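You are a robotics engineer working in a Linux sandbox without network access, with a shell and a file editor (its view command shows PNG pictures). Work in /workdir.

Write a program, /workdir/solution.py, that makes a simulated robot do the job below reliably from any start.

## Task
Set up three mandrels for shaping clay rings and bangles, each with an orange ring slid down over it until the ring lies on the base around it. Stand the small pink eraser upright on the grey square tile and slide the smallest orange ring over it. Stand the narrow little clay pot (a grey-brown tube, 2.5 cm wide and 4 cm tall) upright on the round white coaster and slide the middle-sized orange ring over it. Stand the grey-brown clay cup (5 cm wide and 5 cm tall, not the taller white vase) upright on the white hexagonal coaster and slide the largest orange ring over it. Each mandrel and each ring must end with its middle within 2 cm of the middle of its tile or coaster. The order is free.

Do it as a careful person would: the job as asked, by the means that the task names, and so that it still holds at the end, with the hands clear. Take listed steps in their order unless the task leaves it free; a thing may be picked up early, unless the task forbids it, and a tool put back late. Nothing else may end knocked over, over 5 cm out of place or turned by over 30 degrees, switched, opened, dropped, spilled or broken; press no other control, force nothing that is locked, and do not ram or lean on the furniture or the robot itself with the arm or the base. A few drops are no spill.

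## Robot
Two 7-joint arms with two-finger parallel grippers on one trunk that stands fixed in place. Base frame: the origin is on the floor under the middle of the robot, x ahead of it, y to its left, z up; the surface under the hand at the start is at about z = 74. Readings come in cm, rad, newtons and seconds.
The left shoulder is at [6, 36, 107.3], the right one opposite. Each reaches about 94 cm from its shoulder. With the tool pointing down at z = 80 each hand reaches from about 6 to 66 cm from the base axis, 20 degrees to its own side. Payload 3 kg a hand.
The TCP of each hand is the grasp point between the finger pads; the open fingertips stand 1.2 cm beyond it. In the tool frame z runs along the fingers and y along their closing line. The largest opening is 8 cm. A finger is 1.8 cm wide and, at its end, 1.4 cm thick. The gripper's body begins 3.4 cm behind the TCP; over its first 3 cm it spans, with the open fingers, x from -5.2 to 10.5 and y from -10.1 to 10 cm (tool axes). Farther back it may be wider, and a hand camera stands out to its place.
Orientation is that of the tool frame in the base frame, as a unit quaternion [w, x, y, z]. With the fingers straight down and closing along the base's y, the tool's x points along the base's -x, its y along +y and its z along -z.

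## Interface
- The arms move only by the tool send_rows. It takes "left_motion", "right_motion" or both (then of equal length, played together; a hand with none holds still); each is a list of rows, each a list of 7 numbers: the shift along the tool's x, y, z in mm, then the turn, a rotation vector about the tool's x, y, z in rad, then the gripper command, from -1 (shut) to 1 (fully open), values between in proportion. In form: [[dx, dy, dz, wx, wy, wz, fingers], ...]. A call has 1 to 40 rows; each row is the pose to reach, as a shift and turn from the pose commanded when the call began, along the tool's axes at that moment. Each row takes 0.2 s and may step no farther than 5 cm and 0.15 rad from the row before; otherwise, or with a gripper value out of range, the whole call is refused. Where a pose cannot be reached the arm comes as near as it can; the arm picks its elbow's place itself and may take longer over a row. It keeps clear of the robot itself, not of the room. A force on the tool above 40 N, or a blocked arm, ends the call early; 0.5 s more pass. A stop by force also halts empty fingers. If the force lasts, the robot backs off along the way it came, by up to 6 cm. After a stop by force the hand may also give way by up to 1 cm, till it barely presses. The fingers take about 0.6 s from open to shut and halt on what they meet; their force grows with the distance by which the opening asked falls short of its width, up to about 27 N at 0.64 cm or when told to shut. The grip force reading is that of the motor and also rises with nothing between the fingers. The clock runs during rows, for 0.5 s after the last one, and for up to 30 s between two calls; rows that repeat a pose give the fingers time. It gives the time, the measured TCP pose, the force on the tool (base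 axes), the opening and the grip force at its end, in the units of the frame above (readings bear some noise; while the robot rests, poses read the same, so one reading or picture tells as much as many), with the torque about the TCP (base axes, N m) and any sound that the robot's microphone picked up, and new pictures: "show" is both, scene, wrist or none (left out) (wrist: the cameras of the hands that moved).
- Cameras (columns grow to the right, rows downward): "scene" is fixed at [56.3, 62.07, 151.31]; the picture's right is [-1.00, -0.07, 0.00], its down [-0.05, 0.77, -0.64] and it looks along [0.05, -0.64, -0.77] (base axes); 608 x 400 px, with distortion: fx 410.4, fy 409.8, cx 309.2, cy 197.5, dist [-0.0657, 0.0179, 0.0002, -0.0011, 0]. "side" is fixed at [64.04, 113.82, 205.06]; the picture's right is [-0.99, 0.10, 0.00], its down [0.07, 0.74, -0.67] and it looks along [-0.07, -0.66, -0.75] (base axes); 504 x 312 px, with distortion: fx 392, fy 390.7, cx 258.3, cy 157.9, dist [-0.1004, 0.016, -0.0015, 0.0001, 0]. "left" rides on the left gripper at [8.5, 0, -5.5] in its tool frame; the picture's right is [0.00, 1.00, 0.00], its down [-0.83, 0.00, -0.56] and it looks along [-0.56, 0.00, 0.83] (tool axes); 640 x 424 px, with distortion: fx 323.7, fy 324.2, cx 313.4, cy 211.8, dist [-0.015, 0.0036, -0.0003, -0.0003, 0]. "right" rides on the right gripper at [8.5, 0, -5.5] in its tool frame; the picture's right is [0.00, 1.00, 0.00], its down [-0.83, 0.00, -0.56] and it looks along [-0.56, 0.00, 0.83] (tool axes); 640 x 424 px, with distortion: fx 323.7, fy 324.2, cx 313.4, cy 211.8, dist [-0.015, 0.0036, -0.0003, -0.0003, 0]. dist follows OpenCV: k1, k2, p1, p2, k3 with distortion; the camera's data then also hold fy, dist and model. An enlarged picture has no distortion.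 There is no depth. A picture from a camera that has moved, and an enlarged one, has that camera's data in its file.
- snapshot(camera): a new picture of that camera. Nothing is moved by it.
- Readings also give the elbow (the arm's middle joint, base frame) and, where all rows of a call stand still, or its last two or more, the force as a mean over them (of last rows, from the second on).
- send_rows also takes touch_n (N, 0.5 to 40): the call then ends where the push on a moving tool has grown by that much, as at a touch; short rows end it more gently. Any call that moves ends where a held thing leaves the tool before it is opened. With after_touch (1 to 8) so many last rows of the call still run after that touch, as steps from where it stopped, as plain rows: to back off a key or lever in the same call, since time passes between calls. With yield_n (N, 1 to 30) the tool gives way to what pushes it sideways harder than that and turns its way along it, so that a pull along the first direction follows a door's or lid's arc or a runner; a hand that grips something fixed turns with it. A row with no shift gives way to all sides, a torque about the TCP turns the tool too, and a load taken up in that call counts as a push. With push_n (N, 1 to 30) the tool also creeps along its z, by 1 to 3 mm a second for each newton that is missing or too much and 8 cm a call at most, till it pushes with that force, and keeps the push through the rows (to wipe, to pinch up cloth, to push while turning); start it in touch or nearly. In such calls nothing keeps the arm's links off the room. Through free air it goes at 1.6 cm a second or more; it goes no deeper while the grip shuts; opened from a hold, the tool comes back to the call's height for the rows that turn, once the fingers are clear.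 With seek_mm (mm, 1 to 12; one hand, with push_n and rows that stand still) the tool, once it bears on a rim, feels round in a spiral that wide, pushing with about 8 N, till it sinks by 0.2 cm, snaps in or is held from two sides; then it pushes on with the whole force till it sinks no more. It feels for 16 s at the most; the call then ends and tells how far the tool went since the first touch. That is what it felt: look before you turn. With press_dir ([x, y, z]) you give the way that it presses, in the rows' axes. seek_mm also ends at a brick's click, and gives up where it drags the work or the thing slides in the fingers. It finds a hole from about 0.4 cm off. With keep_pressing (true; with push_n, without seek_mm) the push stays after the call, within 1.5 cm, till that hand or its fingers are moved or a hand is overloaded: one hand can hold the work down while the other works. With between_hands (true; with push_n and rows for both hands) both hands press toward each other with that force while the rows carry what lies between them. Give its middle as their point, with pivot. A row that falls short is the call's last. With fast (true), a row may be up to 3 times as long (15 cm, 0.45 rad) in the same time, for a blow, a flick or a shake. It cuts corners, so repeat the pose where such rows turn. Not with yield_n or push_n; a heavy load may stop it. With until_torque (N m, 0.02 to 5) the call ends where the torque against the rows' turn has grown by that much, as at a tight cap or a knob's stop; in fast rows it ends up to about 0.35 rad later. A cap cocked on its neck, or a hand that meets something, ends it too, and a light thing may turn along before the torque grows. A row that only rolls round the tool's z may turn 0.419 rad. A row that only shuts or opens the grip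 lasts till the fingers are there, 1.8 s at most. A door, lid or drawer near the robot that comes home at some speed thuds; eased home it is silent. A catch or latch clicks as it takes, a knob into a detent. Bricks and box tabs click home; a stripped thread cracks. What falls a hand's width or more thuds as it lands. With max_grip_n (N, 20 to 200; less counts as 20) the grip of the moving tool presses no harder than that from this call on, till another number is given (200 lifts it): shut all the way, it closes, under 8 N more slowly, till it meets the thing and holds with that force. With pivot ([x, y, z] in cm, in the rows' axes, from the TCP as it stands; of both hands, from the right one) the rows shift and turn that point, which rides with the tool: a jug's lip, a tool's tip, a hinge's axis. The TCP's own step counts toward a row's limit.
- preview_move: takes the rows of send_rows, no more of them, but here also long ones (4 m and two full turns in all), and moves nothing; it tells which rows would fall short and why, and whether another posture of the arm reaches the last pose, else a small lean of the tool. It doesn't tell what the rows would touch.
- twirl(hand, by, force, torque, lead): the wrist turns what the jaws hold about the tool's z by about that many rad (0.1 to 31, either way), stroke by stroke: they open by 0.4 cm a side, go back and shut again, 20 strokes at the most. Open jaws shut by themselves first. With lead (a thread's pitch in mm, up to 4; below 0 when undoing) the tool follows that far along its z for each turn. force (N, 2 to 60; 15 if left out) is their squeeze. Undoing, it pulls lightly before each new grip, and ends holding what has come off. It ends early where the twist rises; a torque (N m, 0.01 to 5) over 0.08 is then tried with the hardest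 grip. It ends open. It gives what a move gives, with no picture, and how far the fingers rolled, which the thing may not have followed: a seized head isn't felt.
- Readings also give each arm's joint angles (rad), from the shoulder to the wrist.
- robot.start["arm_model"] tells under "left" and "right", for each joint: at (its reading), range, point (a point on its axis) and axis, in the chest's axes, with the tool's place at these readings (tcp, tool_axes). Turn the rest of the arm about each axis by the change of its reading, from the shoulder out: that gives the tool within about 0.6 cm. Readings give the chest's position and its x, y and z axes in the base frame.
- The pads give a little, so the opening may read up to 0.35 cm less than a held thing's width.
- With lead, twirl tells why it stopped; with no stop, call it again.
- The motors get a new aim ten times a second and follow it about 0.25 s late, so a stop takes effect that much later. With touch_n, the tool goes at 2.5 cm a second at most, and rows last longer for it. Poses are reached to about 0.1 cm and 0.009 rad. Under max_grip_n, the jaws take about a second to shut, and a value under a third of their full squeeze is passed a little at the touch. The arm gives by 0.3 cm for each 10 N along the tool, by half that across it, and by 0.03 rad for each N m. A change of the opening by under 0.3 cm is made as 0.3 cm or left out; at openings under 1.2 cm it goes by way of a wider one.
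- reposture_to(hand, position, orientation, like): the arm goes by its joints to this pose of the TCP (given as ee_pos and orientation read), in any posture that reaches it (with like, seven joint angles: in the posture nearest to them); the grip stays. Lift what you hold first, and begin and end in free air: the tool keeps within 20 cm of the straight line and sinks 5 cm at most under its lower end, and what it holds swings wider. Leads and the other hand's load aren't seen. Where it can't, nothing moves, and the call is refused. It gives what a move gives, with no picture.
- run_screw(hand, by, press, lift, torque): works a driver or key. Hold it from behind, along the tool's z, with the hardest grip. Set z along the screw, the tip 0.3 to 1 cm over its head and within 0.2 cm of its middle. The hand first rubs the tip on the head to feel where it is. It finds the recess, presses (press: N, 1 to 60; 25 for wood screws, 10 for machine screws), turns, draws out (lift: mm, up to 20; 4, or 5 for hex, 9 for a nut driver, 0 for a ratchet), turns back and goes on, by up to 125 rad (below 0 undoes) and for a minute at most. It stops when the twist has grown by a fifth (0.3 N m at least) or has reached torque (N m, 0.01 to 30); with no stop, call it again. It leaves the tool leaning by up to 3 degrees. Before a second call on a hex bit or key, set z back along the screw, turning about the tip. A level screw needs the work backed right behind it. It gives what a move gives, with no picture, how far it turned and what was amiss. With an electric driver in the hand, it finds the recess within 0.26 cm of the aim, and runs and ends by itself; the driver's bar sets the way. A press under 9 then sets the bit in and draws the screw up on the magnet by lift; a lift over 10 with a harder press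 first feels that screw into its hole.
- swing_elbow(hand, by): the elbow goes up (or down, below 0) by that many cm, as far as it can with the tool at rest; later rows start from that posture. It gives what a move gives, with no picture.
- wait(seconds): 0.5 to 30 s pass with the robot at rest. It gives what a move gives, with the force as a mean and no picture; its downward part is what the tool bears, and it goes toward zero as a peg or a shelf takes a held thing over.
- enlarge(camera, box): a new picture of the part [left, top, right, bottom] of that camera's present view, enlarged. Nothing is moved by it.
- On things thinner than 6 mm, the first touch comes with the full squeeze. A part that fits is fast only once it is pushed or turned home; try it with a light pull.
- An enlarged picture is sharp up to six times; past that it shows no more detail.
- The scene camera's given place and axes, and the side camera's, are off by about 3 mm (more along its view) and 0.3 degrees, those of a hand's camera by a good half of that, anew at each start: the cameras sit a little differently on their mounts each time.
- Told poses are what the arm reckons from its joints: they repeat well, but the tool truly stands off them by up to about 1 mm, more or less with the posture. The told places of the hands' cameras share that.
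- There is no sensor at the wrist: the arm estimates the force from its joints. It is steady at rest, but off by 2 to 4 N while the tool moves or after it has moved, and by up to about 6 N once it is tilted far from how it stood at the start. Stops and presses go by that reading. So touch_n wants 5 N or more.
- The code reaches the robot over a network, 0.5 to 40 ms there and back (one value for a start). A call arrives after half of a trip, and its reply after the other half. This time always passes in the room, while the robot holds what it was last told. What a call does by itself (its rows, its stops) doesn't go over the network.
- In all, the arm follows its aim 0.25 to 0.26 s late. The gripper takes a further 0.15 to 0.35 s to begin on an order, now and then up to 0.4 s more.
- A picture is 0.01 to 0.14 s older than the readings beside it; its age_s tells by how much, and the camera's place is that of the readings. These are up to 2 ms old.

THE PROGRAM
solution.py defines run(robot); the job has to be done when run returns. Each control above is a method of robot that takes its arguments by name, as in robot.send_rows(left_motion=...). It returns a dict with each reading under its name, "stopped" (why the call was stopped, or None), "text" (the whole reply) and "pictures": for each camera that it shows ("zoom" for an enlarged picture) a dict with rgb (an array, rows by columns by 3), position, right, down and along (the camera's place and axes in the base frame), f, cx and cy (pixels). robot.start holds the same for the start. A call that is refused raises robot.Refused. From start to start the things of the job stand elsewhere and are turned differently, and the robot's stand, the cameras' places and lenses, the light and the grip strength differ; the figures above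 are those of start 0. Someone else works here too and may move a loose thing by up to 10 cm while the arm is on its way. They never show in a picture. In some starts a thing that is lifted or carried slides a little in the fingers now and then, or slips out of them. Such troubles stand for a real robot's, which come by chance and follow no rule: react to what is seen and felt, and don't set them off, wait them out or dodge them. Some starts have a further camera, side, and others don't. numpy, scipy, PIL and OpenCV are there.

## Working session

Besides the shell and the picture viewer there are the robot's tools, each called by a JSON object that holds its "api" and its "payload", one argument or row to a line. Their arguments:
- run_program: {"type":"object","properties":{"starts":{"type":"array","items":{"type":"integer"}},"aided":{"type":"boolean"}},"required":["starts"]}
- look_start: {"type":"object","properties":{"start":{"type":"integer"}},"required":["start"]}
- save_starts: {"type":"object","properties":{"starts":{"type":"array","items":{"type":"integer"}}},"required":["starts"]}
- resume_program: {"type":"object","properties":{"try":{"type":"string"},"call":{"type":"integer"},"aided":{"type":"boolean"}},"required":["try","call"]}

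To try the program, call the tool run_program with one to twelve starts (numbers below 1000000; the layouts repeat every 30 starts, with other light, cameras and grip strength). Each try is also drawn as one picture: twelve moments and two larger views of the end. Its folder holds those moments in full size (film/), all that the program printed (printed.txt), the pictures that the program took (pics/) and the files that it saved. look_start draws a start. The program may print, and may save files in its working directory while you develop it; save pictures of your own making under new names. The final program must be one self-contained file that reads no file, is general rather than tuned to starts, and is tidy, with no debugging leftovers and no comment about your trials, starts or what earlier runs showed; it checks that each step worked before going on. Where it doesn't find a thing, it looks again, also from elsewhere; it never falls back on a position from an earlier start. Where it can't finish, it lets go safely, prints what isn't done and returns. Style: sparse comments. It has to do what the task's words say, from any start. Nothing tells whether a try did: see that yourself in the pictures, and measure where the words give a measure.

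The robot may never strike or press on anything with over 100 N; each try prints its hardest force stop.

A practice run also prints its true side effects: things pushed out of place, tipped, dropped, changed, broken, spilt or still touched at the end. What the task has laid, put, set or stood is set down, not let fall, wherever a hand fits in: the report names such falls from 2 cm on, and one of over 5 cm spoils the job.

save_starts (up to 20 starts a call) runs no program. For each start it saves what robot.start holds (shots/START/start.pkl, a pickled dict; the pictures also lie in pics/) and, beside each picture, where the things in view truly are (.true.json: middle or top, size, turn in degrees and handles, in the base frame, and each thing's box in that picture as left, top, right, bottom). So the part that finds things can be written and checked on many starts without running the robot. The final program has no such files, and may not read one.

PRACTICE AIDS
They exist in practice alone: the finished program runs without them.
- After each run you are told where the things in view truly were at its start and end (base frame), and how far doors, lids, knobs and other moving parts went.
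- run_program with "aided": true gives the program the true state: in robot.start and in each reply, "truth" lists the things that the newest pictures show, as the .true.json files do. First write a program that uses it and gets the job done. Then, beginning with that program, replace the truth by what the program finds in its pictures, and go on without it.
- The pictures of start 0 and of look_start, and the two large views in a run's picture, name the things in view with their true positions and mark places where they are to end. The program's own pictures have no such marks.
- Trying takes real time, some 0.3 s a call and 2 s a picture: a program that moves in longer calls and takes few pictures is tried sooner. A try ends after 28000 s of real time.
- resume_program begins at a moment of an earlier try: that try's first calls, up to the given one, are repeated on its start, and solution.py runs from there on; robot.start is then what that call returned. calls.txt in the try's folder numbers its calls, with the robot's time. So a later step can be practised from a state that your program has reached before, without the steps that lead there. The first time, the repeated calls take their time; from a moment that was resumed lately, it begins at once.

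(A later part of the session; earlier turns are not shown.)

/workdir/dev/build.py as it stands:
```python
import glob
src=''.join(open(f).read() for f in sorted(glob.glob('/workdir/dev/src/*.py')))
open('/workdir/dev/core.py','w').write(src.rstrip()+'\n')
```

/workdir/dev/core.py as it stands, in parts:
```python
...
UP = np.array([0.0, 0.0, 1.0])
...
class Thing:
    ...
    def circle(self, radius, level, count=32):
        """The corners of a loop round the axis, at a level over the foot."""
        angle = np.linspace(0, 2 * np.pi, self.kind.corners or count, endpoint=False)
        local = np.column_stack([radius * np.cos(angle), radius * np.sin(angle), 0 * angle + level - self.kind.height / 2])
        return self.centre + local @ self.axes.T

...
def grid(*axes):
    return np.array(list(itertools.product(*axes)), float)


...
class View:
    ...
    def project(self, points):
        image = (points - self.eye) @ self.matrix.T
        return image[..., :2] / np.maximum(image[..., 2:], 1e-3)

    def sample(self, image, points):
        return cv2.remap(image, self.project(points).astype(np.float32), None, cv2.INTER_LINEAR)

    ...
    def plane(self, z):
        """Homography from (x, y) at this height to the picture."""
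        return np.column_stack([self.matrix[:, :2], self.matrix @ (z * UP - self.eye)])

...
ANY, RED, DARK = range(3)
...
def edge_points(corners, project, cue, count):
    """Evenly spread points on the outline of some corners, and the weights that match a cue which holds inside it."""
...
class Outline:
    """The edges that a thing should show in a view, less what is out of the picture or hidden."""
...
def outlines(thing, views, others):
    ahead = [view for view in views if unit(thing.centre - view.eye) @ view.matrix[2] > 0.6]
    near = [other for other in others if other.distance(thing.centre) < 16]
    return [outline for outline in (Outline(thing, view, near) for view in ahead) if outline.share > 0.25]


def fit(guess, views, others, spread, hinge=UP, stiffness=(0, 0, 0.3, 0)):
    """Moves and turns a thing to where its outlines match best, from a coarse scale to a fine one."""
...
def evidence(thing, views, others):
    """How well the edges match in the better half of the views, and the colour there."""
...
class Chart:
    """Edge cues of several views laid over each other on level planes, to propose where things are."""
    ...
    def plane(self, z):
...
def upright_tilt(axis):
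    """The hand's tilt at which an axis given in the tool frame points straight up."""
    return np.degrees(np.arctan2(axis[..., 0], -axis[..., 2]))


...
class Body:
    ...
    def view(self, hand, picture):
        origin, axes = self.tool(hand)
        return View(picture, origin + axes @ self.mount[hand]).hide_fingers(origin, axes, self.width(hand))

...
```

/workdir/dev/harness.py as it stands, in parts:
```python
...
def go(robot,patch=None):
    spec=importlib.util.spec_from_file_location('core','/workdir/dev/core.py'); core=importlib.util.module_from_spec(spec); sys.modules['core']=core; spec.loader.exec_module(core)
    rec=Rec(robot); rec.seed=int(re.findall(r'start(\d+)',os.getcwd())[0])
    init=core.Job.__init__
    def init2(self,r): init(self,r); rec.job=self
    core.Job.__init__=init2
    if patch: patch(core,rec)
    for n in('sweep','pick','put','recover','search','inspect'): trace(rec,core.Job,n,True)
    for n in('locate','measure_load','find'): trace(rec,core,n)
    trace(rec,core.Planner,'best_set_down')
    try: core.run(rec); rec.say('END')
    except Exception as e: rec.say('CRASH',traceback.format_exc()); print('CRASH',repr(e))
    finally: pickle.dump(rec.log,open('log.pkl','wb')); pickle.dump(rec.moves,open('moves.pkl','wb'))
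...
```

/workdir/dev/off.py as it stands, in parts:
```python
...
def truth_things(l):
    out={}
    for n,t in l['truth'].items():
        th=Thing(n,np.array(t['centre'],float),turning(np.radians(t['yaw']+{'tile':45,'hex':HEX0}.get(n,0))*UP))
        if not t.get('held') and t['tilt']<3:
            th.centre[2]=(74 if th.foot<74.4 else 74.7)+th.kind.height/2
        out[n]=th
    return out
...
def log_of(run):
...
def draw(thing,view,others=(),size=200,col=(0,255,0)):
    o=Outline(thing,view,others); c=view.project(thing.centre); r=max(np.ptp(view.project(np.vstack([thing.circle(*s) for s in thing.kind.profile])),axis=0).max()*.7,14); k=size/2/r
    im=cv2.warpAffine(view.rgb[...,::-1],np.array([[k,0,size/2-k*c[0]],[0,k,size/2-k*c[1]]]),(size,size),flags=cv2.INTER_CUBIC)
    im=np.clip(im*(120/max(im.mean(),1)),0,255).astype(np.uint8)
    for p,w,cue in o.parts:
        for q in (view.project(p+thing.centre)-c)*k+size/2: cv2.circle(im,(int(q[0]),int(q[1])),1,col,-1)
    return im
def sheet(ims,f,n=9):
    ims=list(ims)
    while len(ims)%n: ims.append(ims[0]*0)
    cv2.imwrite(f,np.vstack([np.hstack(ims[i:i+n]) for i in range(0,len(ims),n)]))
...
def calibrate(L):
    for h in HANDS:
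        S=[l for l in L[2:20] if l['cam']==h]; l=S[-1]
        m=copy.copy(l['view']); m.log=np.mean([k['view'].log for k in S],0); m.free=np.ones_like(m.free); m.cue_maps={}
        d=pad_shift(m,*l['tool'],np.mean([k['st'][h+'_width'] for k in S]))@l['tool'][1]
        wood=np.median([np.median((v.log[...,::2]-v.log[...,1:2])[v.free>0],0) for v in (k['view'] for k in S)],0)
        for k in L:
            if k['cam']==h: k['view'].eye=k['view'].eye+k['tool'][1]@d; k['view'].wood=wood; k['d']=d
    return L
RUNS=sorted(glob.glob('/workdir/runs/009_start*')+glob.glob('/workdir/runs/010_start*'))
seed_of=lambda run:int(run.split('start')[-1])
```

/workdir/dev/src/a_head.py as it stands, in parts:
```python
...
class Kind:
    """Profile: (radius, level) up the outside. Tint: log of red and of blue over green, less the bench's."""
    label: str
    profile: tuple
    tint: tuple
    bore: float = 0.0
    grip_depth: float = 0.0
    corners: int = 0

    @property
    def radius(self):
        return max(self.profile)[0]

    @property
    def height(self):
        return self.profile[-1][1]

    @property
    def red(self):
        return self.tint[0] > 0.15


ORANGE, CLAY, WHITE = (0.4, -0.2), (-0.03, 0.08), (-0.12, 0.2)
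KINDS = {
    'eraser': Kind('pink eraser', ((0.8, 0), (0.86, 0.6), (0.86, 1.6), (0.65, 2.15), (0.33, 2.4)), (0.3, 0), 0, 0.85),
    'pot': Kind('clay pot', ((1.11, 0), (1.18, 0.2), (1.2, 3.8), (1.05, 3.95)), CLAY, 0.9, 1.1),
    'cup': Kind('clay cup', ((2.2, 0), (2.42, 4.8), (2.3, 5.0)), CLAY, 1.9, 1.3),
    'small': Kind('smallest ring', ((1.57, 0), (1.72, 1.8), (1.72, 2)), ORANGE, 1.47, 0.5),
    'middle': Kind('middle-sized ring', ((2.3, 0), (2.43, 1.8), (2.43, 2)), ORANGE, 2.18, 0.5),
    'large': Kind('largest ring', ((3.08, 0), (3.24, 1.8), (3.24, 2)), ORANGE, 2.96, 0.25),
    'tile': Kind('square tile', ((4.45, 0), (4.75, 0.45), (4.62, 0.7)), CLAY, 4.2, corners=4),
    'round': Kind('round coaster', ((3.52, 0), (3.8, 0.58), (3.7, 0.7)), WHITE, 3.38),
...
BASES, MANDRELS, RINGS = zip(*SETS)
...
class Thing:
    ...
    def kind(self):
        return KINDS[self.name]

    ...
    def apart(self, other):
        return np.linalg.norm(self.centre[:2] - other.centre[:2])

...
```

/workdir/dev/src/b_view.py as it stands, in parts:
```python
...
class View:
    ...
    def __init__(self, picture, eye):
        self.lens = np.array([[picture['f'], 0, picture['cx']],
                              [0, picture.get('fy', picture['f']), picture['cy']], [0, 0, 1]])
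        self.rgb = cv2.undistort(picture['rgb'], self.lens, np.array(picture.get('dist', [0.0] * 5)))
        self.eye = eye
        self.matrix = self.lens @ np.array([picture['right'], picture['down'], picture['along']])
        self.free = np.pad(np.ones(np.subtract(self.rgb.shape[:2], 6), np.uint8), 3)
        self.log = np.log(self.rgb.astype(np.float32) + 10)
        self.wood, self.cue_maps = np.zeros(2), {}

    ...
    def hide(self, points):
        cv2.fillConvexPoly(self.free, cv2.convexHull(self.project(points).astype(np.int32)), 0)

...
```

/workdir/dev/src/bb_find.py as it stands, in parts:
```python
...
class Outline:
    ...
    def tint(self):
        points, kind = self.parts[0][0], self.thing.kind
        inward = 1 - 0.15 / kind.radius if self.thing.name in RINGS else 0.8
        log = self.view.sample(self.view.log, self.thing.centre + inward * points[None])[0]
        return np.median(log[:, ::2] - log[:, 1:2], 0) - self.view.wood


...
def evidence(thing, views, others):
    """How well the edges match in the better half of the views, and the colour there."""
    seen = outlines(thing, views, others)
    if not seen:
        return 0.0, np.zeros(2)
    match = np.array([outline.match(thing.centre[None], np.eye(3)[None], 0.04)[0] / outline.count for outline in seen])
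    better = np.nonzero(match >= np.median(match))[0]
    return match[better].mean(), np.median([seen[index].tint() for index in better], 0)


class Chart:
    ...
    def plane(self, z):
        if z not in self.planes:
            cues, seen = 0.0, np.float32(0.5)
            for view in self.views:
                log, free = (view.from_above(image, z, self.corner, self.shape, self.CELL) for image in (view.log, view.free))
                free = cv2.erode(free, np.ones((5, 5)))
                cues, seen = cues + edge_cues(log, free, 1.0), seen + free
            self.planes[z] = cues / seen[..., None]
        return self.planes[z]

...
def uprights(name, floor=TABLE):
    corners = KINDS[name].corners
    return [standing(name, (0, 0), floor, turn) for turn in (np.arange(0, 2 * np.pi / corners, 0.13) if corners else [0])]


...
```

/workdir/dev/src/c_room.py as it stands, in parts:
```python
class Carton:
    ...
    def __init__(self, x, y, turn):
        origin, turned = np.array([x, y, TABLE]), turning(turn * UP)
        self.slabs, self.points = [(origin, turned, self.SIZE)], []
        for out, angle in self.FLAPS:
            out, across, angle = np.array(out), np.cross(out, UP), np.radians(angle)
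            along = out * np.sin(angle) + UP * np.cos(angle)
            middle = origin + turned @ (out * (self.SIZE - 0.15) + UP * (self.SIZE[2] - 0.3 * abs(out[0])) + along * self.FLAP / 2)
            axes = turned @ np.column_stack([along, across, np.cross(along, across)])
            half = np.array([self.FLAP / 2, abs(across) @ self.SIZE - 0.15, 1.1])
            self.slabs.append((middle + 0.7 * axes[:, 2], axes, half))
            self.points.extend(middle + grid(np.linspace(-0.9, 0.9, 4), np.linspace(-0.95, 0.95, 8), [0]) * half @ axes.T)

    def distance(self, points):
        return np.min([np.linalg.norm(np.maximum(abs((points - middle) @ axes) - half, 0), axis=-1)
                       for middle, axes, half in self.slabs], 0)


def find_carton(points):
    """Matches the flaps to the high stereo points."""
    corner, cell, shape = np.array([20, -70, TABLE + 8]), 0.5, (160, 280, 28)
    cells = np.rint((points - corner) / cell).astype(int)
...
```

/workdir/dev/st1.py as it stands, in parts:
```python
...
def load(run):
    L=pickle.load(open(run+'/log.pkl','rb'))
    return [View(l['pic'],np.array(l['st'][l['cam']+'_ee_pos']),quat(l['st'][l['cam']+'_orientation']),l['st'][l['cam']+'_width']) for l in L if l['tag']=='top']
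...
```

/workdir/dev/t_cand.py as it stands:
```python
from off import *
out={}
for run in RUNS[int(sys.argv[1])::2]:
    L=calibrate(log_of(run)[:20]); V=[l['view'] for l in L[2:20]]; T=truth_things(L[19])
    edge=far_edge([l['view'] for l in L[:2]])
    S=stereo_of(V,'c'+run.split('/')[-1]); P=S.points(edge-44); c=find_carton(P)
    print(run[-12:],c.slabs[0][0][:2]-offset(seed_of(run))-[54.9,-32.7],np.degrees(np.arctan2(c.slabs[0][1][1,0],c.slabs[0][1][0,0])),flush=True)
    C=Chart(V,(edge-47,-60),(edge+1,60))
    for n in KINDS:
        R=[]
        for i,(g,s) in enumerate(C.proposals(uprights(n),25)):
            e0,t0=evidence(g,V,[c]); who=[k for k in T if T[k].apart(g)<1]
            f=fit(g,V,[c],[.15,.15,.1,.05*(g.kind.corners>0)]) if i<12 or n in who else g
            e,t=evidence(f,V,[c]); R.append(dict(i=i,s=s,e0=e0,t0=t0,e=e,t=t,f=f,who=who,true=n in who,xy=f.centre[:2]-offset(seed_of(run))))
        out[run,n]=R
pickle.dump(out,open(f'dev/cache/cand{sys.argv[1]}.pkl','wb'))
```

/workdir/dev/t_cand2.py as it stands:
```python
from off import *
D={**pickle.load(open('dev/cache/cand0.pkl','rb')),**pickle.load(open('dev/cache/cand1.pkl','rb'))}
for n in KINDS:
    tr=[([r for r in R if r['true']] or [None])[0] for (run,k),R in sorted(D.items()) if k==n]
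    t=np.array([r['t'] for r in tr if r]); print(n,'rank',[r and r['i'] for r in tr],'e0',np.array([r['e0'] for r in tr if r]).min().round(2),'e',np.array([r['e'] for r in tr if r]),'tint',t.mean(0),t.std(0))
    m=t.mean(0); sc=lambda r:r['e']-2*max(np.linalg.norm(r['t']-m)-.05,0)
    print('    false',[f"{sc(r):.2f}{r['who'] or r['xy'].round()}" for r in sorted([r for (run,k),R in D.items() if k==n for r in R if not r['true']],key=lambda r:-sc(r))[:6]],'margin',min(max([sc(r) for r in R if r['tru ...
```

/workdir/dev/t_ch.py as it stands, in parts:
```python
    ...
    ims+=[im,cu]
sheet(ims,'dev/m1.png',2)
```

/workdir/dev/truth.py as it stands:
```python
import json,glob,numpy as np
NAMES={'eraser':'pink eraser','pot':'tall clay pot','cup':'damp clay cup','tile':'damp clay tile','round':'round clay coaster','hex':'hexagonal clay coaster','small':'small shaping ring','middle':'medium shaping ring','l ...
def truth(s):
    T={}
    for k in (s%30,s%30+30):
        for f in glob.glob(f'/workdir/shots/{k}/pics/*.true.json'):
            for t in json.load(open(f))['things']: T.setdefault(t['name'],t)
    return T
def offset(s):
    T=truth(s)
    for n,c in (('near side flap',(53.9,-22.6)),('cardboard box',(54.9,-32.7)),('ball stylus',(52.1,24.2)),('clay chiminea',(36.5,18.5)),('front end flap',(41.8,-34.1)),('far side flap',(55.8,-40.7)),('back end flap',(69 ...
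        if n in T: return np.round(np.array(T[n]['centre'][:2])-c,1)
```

```bash
cd /workdir && cat > dev/t_ch3.py <<'E'
from off import *
ims=[]
for run in RUNS[::2]:
    L=calibrate(log_of(run)[:20]); V=[l['view'] for l in L[2:20]]; T=truth_things(L[19]); t=T['tile']
    C=Chart(V,t.centre[:2]-8,t.centre[:2]+8)
    for z in(74.7,74.4,74.1):
        p=C.plane(z)[0]; p=p/(np.linalg.norm(p,axis=-1,keepdims=True)+.1); row=[]
        for r in np.arange(3.9,5.6,.15):
            P,w,_=edge_points(t.circle(r,.7),lambda q:q[:,1::-1],ANY,80); c=((P[:,1::-1]-C.corner[::-1])/C.CELL).astype(np.float32)
            row.append((cv2.remap(p.astype(np.float32),c[None],None,1)[0]*w).sum(1).mean())
        print(run[-8:],z,np.array(row))
    for v in [v for v in V if v.sample(v.free,t.circle(5,.7)[None]).all()][::2][:4]: 
        ims.append(draw(t,v,size=200))
print(np.arange(3.9,5.6,.15)); sheet(ims,'dev/m1.png',8)
E
python3 dev/t_ch3.py
```

```text
9_start1 74.7 [0.44 0.52 0.61 0.69 0.72 0.73 0.7  0.63 0.58 0.58 0.63 0.64]
9_start1 74.4 [0.42 0.51 0.62 0.71 0.73 0.74 0.72 0.65 0.6  0.59 0.59 0.6 ]
9_start1 74.1 [0.44 0.53 0.63 0.69 0.73 0.74 0.73 0.69 0.65 0.59 0.56 0.56]
_start29 74.7 [0.38 0.41 0.48 0.59 0.65 0.66 0.63 0.58 0.51 0.49 0.53 0.55]
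_start29 74.4 [0.4  0.44 0.48 0.55 0.6  0.64 0.63 0.59 0.56 0.52 0.5  0.51]
_start29 74.1 [0.42 0.48 0.51 0.52 0.56 0.61 0.62 0.58 0.52 0.5  0.53 0.53]
start102 74.7 [0.26 0.3  0.4  0.58 0.68 0.68 0.64 0.54 0.42 0.46 0.55 0.56]
start102 74.4 [0.27 0.33 0.43 0.54 0.61 0.65 0.66 0.59 0.47 0.45 0.5  0.55]
start102 74.1 [0.34 0.43 0.49 0.53 0.56 0.61 0.64 0.59 0.51 0.5  0.54 0.56]
start133 74.7 [0.38 0.41 0.45 0.56 0.63 0.66 0.67 0.63 0.53 0.5  0.54 0.57]
start133 74.4 [0.39 0.4  0.4  0.48 0.59 0.69 0.72 0.67 0.53 0.45 0.5  0.55]
start133 74.1 [0.37 0.38 0.41 0.48 0.58 0.67 0.67 0.61 0.54 0.5  0.51 0.55]
_start68 74.7 [0.36 0.44 0.55 0.62 0.67 0.67 0.64 0.56 0.53 0.57 0.59 0.59]
_start68 74.4 [0.35 0.39 0.5  0.63 0.7  0.7  0.65 0.59 0.55 0.56 0.58 0.56]
_start68 74.1 [0.39 0.45 0.52 0.6  0.68 0.7  0.68 0.65 0.61 0.58 0.55 0.53]
_start77 74.7 [0.29 0.35 0.52 0.63 0.67 0.65 0.61 0.57 0.54 0.53 0.54 0.56]
_start77 74.4 [0.32 0.4  0.51 0.6  0.65 0.67 0.67 0.62 0.51 0.47 0.52 0.59]
_start77 74.1 [0.37 0.43 0.49 0.57 0.61 0.65 0.65 0.6  0.53 0.53 0.57 0.6 ]
[3.9  4.05 4.2  4.35 4.5  4.65 4.8  4.95 5.1  5.25 5.4  5.55]
```

View /workdir/dev/m1.png

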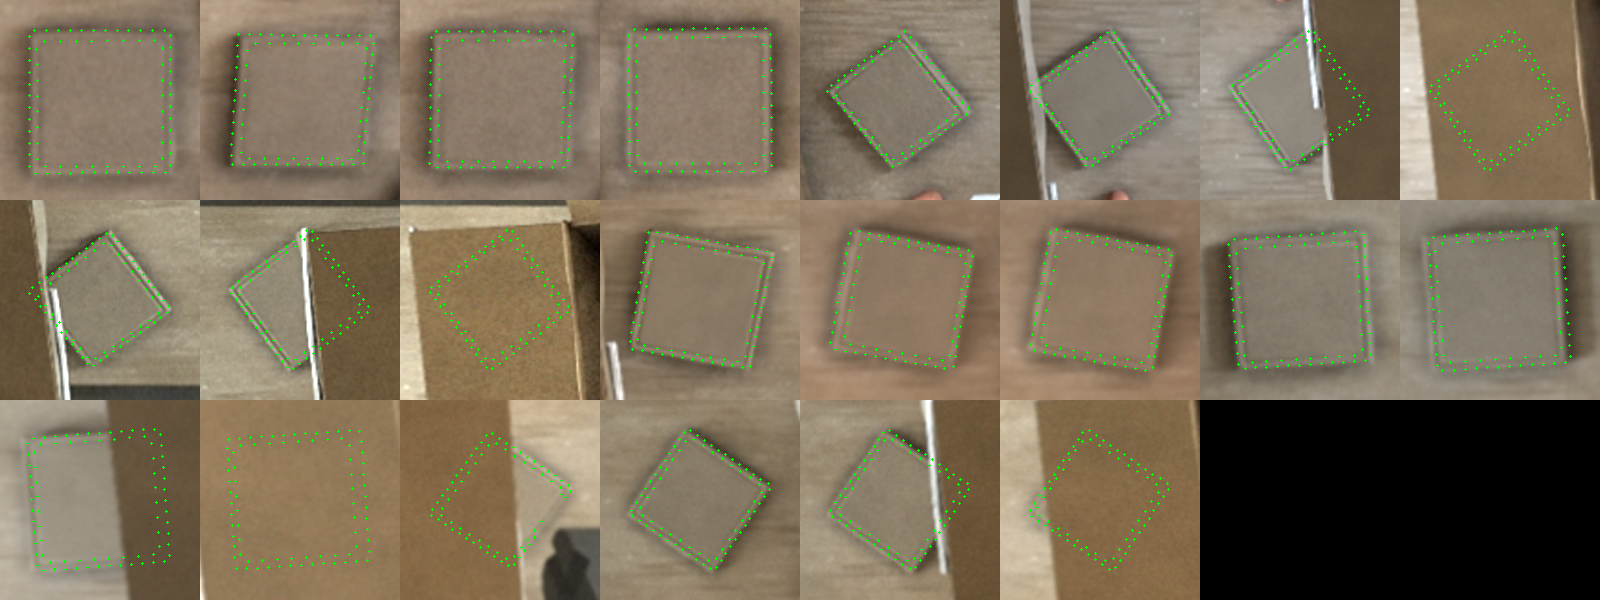

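```bash
cd /workdir && python3 - <<'E'
p='/workdir/dev/src/c_room.py'; s=open(p).read()
s=s.replace("self.slabs, self.points = [(origin, turned, self.SIZE)], []","self.slabs, self.points = [(origin + self.SIZE * UP / 2, turned, self.SIZE * [1, 1, 0.5])], []")
s=s.replace('''                       for middle, axes, half in self.slabs], 0)
''','''                       for middle, axes, half in self.slabs], 0)

    def hide_in(self, view):
        for middle, axes, half in self.slabs:
            view.hide(middle + grid(*[(-1, 1)] * 3) * half @ axes.T)
''')
open(p,'w').write(s)
p='/workdir/dev/src/b_view.py'; s=open(p).read()
s=s.replace("self.wood, self.cue_maps = np.zeros(2), {}","self.wood, self.cue_maps = np.zeros(3), {}")
open(p,'w').write(s)
p='/workdir/dev/src/bb_find.py'; s=open(p).read()
s=s.replace("return np.median(log[:, ::2] - log[:, 1:2], 0) - self.view.wood","return np.median(log @ TINT, 0) - self.view.wood")
s=s.replace("return 0.0, np.zeros(2)","return 0.0, np.zeros(3)")
s=s.replace("BLURS = ","TINT = np.array([[1, 0, 0], [-1, -1, 0.15], [0, 1, 0]])\nBLURS = ")
s=s.replace("""            self.planes[z] = cues / seen[..., None]
""","""            self.planes[z] = cues / (np.linalg.norm(cues, axis=-1) + 0.1 * seen)[..., None]
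""")
open(p,'w').write(s)
p='/workdir/dev/off.py'; s=open(p).read()
s=s.replace("np.median((v.log[...,::2]-v.log[...,1:2])[v.free>0],0)","np.median(v.log[v.free>0][::7]@TINT,0)")
open(p,'w').write(s)
p='/workdir/dev/t_cand.py'; s=open(p).read()
s=s.replace("    print(run","    [c.hide_in(v) for v in V]\n    0 and print(run").replace("V,[c]","V,[]").replace("uprights(n),25","uprights(n),10")
open(p,'w').write(s)
p='/workdir/dev/t_cand2.py'; s=open(p).read()
s=s.replace("'e0',np.array([r['e0'] for r in tr if r]).min().round(2),'e',np.array([r['e'] for r in tr if r])","'s',np.array([r['s'] for r in tr if r]).min().round(2),'e',np.array([r['e'] for r in tr if r]).min().round(2)")
s=s.replace("sc=lambda r:r['e']-","sc=lambda r:(r['e']+r['s'])/2-")
open(p,'w').write(s)
E
(python3 dev/t_cand.py 0 & python3 dev/t_cand.py 1; wait); python3 dev/t_cand2.py
```

```text
Traceback (most recent call last):
  File "/workdir/dev/t_cand.py", line 1, in <module>
    from off import *
  File "/workdir/dev/off.py", line 7, in <module>
    np.set_printoptions(precision=2,suppress=True,linewidth=200)
    ^^
NameError: name 'np' is not defined
Traceback (most recent call last):
  File "/workdir/dev/t_cand2.py", line 5, in <module>
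    t=np.array([r['t'] for r in tr if r]); print(n,'rank',[r and r['i'] for r in tr],'s',np.array([r['s'] for r in tr if r]).min().round(2),'e',np.array([r['e'] for r in tr if r]).min().round(2),'tint',t.mean(0),t.std(0))
ValueError: setting an array element with a sequence. The requested array has an inhomogeneous shape after 1 dimensions. The detected shape was (12,) + inhomogeneous part.
```

```bash
cd /workdir && cat dev/build.py; cat > dev/build.py <<'E'
import glob,os
_t='\n\n'.join(open(f).read().strip('\n')+'\n' for f in sorted(glob.glob('/workdir/dev/src/*.py')))
if not os.path.exists('/workdir/dev/core.py') or open('/workdir/dev/core.py').read()!=_t:
    _f=f'/workdir/dev/core.{os.getpid()}.tmp'; open(_f,'w').write(_t); os.replace(_f,'/workdir/dev/core.py')
E
python3 dev/build.py; (python3 dev/t_cand.py 0 & python3 dev/t_cand.py 1; wait); python3 dev/t_cand2.py
```

```text
import glob
src=''.join(open(f).read() for f in sorted(glob.glob('/workdir/dev/src/*.py')))
open('/workdir/dev/core.py','w').write(src.rstrip()+'\n')
eraser rank [0, 0, 0, 0, 0, 0, 0, 0, 0, 0, 0, 3] s 0.63 e 0.61 tint [ 0.28 -0.06 -0.01] [0.02 0.03 0.02]
    false ['0.43[ 68. -13.]', '0.38[ 65. -10.]', '0.36[66.  7.]', '0.35[68. 18.]', '0.35[64. 10.]', '0.34[67. 10.]'] margin 0.24
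pot rank [0, 0, 0, 0, 0, 0, 0, 0, 0, 0, 0, 0] s 0.83 e 0.71 tint [ 0.    0.04 -0.07] [0.01 0.01 0.01]
    false ["0.54['cup']", "0.50['cup']", "0.49['cup']", "0.47['cup']", "0.47['cup']", "0.46['cup']"] margin 0.24
cup rank [0, 0, 0, 0, 0, 0, 0, 0, 0, 0, 0, 0] s 0.79 e 0.55 tint [-0.    0.01 -0.04] [0.01 0.02 0.02]
    false ['0.33[32. 11.]', '0.33[33. 10.]', '0.33[32. 11.]', '0.32[32. 10.]', '0.32[32. 11.]', "0.31['small']"] margin 0.36
small rank [0, 0, 0, 0, 0, 0, 0, 0, 0, 0, 0, 0] s 0.82 e 0.71 tint [ 0.28 -0.19 -0.02] [0.02 0.02 0.01]
    false ['0.15[56. 43.]', '0.15[56. 43.]', '0.15[56. 43.]', '0.14[56. 45.]', '0.14[57. 47.]', '0.14[55. 45.]'] margin 0.63
middle rank [0, 0, 0, 0, 0, 0, 0, 0, 0, 0, 0, 0] s 0.77 e 0.68 tint [ 0.29 -0.21 -0.03] [0.02 0.01 0.01]
    false ["0.05['small']", "0.05['small']", "0.05['small']", "0.03['small']", "0.01['small']", "0.01['small']"] margin 0.69
large rank [0, 0, 0, 0, 0, 0, 0, 0, 0, 0, 0, 0] s 0.76 e 0.69 tint [ 0.3  -0.22 -0.05] [0.02 0.02 0.01]
    false ['0.20[ 63. -59.]', '0.17[ 63. -59.]', '0.15[ 63. -57.]', '0.13[ 63. -55.]', '0.13[ 62. -55.]', '0.12[ 62. -56.]'] margin 0.54
tile rank [0, 0, 0, 0, 0, 0, 0, 0, 0, 0, 0, 0] s 0.6 e 0.38 tint [-0.01  0.02  0.01] [0.01 0.02 0.02]
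    false ['0.38[37. 28.]', '0.37[37. 28.]', '0.36[37. 28.]', '0.35[37. 28.]', '0.35[49. 36.]', '0.35[37. 28.]'] margin 0.13
round rank [2, 2, 1, 2, 2, 1, 2, 1, 1, 1, 2, 2] s 0.77 e 0.51 tint [-0.08  0.12  0.05] [0.01 0.01 0.01]
    false ["0.60['hex']", "0.59['hex']", "0.58['hex']", "0.57['hex']", "0.57['hex']", "0.57['hex']"] margin 0.05
hex rank [0, 0, 0, 0, 0, 0, 0, 0, 0, 0, 0, 0] s 0.74 e 0.52 tint [-0.08  0.12  0.05] [0.01 0.01 0.01]
    false ['0.44[32. 11.]', '0.42[31. 11.]', '0.42[31. 11.]', '0.40[32. 11.]', '0.39[32. 11.]', "0.39['round']"] margin 0.21
```

```bash
cd /workdir && python3 - <<'E'
p='/workdir/dev/src/a_head.py'; s=open(p).read()
s=s.replace("ORANGE, CLAY, WHITE = (0.4, -0.2), (-0.03, 0.08), (-0.12, 0.2)","PINK, ORANGE, CLAY = (0.28, -0.06, -0.01), (0.29, -0.21, -0.03), (0, 0.025, -0.055)\nGREY, WHITE = (-0.01, 0.02, 0.01), (-0.08, 0.12, 0.05)")
s=s.replace("(0.33, 2.4)), (0.3, 0), 0","(0.33, 2.4)), PINK, 0").replace("(4.62, 0.7)), CLAY","(4.62, 0.7)), GREY")
s=s.replace("Tint: log of red and of blue over green, less the bench's.","Tint: redness, blueness and lightness, less the bench's.")
open(p,'w').write(s)
E
cat > dev/t_loc.py <<'E'
from off import *
out=[]; rnd=np.random.default_rng(1)
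for run in RUNS[int(sys.argv[1])::2]:
    L=log_of(run); calibrate(L)
    for l in L[:20]: l['view']=None
    for l in L[20:]:
        T=truth_things(l); v=l['view']; o,a=l['tool']
        for n,t in T.items():
            if n not in l['fresh'] or np.linalg.norm(t.centre[:2]-o[:2])>(7 if not l['truth'][n]['held'] else 3) or l['truth'][n]['tilt']>8: continue
            held=l['truth'][n]['held']
            if not held and n in BASES and any(T[k].apart(t)<2 and not l['truth'][k]['held'] for k in MANDRELS): kind='under'
            else: kind='held' if held else 'low' if np.linalg.norm(o-t.centre)<4 else 'high'
            oth=[x for k,x in T.items() if k!=n]
            if not outlines(t,[v],oth): out.append(dict(n=n,kind=kind,blind=True)); continue
            r=dict(n=n,kind=kind,run=run,i=l['n'],tilt=upright_tilt(a[2]),a=a)
            g=replace(t,centre=t.centre+np.append(rnd.normal(0,.25,2),0))
            for st in(.05,.3,2):
                f=fit(g,[v],oth,[.35,.35,.15,.05*(t.kind.corners>0 or held)],a[:,1] if held else UP,(0,0,st,0)); r[st]=f.centre-t.centre
                if st==.3: r['e'],r['t']=evidence(f,[v],oth)
            d=rnd.normal(size=2); g=replace(t,centre=t.centre+np.append(d/np.linalg.norm(d)*rnd.uniform(2,5),0))
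            f=fit(g,[v],oth,[.35,.35,.15,.05*(t.kind.corners>0)]); r['fe'],r['ft']=evidence(f,[v],oth); r['fd']=f.apart(t)
            out.append(r)
        l['view']=None
pickle.dump(out,open(f'dev/cache/loc{sys.argv[1]}.pkl','wb'))
E
(python3 dev/t_loc.py 0 & python3 dev/t_loc.py 1; wait)
cat > dev/t_loc2.py <<'E'
from off import *
D=pickle.load(open('dev/cache/loc0.pkl','rb'))+pickle.load(open('dev/cache/loc1.pkl','rb'))
for n in KINDS:
  pen=lambda t:2*max(np.linalg.norm(t-KINDS[n].tint)-.07,0)
  for kind in('high','low','held','under'):
    A=[r for r in D if r['n']==n and r['kind']==kind]; R=[r for r in A if 'e' in r]
    if not R: continue
    s=f'{n:6} {kind:5} {len(R):2}/{len(A):2}'
    for st in(.05,.3,2):
        E=np.array([np.linalg.norm(r[st][:2]) for r in R]); s+=f' |{np.median(E):.2f} {E.max():.2f}'
    s+=f" z {np.mean([r[.05][2] for r in R]):.2f}"
    W=np.sort([r['e']-pen(r['t']) for r in R]); F=np.sort([r['fe']-pen(r['ft']) for r in R if r['fd']>1])
    print(s,'true',W[:3],f'{np.median(W):.2f}','false',F[-2:],'tint',np.mean([r['t'] for r in R],0)-KINDS[n].tint)
E
python3 dev/t_loc2.py
```

```text
eraser high  55/55 |0.12 2.01 |0.11 1.19 |0.11 1.19 z -0.03 true [0.03 0.06 0.07] 0.65 false [0.21 0.24] tint [ 0.03 -0.03 -0.02]
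eraser low   25/30 |0.11 1.53 |0.10 1.99 |0.11 1.01 z -0.07 true [-0.43 -0.43  0.01] 0.61 false [-0.28 -0.21] tint [-0.    0.02 -0.03]
eraser held  34/40 |0.19 0.77 |0.19 0.49 |0.18 0.45 z -0.09 true [-0.43 -0.43 -0.43] 0.55 false [0.24 0.35] tint [-0.02  0.03 -0.01]
pot    high  60/60 |0.11 0.37 |0.11 0.36 |0.13 0.41 z -0.21 true [0.36 0.37 0.37] 0.57 false [0.31 0.35] tint [-0.01  0.03  0.02]
pot    low   21/24 |0.07 0.82 |0.07 0.19 |0.08 0.48 z -0.09 true [0.   0.39 0.47] 0.53 false [0.23 0.28] tint [ 0.    0.02 -0.02]
pot    held  48/48 |0.22 0.75 |0.17 0.64 |0.18 0.95 z -0.15 true [0.31 0.32 0.33] 0.51 false [0.23 0.32] tint [-0.01  0.03  0.  ]
cup    high  63/63 |0.12 0.36 |0.11 0.40 |0.12 0.45 z -0.13 true [0.   0.33 0.35] 0.54 false [0.23 0.24] tint [-0.02  0.    0.03]
cup    low   16/25 |0.14 0.60 |0.14 0.73 |0.10 0.72 z -0.07 true [0. 0. 0.] 0.42 false [0.22 0.3 ] tint [-0.01 -0.02  0.02]
cup    held  49/49 |0.16 0.79 |0.13 0.75 |0.13 0.35 z -0.16 true [0.32 0.34 0.35] 0.45 false [0.38 0.42] tint [-0.02  0.01  0.03]
small  high  24/24 |0.14 0.22 |0.13 0.22 |0.11 0.24 z 0.09 true [0.61 0.62 0.64] 0.68 false [-0.24 -0.08] tint [ 0.05 -0.05  0.01]
small  low   10/10 |0.15 0.31 |0.15 0.30 |0.12 0.28 z -0.06 true [0.4  0.55 0.56] 0.61 false [0.28 0.44] tint [ 0.03 -0.01 -0.04]
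small  held  37/40 |0.16 0.57 |0.16 0.63 |0.17 0.62 z -0.07 true [-0.58 -0.58 -0.58] 0.59 false [0.36 0.41] tint [-0.    0.01  0.  ]
middle high  27/27 |0.09 0.24 |0.08 0.21 |0.07 0.19 z 0.03 true [0.59 0.62 0.63] 0.67 false [-0.34  0.23] tint [ 0.05 -0.04  0.  ]
middle low   12/12 |0.06 0.23 |0.06 0.24 |0.06 0.23 z -0.04 true [0.52 0.62 0.63] 0.64 false [0.13 0.23] tint [ 0.05 -0.03 -0.04]
middle held  47/48 |0.09 0.41 |0.08 0.38 |0.08 0.30 z -0.07 true [-0.58 -0.58  0.41] 0.66 false [0.3  0.33] tint [ 0.02 -0.01 -0.  ]
large  high  24/24 |0.07 0.18 |0.07 0.18 |0.06 0.18 z 0.03 true [0.62 0.62 0.64] 0.70 false [-0.26 -0.2 ] tint [ 0.04 -0.04  0.01]
large  low   12/12 |0.07 0.15 |0.08 0.15 |0.07 0.16 z -0.05 true [0.47 0.49 0.56] 0.65 false [0.05 0.05] tint [ 0.05 -0.05 -0.04]
large  held  48/48 |0.11 0.25 |0.11 0.30 |0.12 0.27 z -0.09 true [-0.58 -0.58 -0.58] 0.66 false [0.2  0.22] tint [ 0.01 -0.02  0.01]
tile   high  10/10 |0.13 0.40 |0.13 0.33 |0.16 0.27 z -0.03 true [0.38 0.4  0.4 ] 0.43 false [0.12 0.2 ] tint [-0.01  0.01 -0.02]
tile   low   20/20 |0.30 0.58 |0.33 0.57 |0.31 0.52 z -0.01 true [0.31 0.35 0.36] 0.40 false [0.31 0.41] tint [-0.02  0.02 -0.03]
tile   under 50/50 |0.18 0.65 |0.17 0.72 |0.16 0.56 z 0.02 true [0.33 0.34 0.34] 0.41 false [0.21 0.4 ] tint [-0.    0.01 -0.03]
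round  high  24/24 |0.08 0.47 |0.08 0.45 |0.09 0.45 z -0.03 true [0.43 0.49 0.51] 0.62 false [0.16 0.39] tint [-0.    0.01  0.01]
round  low   12/12 |0.08 0.42 |0.08 0.42 |0.09 0.41 z -0.07 true [0.41 0.49 0.49] 0.58 false [0.09 0.12] tint [-0.    0.01  0.  ]
round  under 60/60 |0.08 1.91 |0.08 1.79 |0.08 1.73 z 0.01 true [-0.08  0.4   0.43] 0.61 false [0.14 0.2 ] tint [ 0.02 -0.   -0.01]
hex    high  36/36 |0.06 0.52 |0.05 0.34 |0.06 0.34 z -0.03 true [0.38 0.39 0.43] 0.61 false [0.12 0.21] tint [-0.    0.01 -0.02]
hex    under 57/60 |0.10 1.04 |0.09 0.94 |0.09 0.71 z -0.03 true [-0.37 -0.32 -0.17] 0.58 false [0.2  0.35] tint [ 0.06 -0.05 -0.04]
```

```bash
cd /workdir && cat > dev/t_loc3.py <<'E'
from off import *
D=pickle.load(open('dev/cache/loc0.pkl','rb'))+pickle.load(open('dev/cache/loc1.pkl','rb'))
pen=lambda r:2*max(np.linalg.norm(r['t']-KINDS[r['n']].tint)-.07,0)
B=[r for r in D if 'e' in r and (r['e']-pen(r)<.3 or np.linalg.norm(r[.3][:2])>.6)]
print(len(B)); ims=[]
for run in sorted({r['run'] for r in B}):
    L=calibrate(log_of(run))
    for r in B:
        if r['run']==run:
            l=[l for l in L if l.get('n')==r['i']][0]; T=truth_things(l); t=T[r['n']]; oth=[x for k,x in T.items() if k!=t.name]; v=l['view']
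            im=cv2.resize(v.rgb[...,::-1],None,fx=.5,fy=.5)
            for p,w,c in Outline(t,v,oth).parts:
                for q in v.project(p+t.centre)/2: im[int(q[1]),int(q[0])]=(0,255,0)
            cv2.putText(im,f"{seed_of(run)} {r['n']} {r['kind']} t{r['tilt']:.0f} e{r['e']:.2f} p{pen(r):.2f} d{np.linalg.norm(r[.3][:2]):.1f}",(2,12),0,.42,(0,255,255),1); ims.append(im)
sheet(ims[::max(1,len(ims)//25)][:30],'dev/m1.png',5)
E
python3 dev/t_loc3.py
```

```text
54
```

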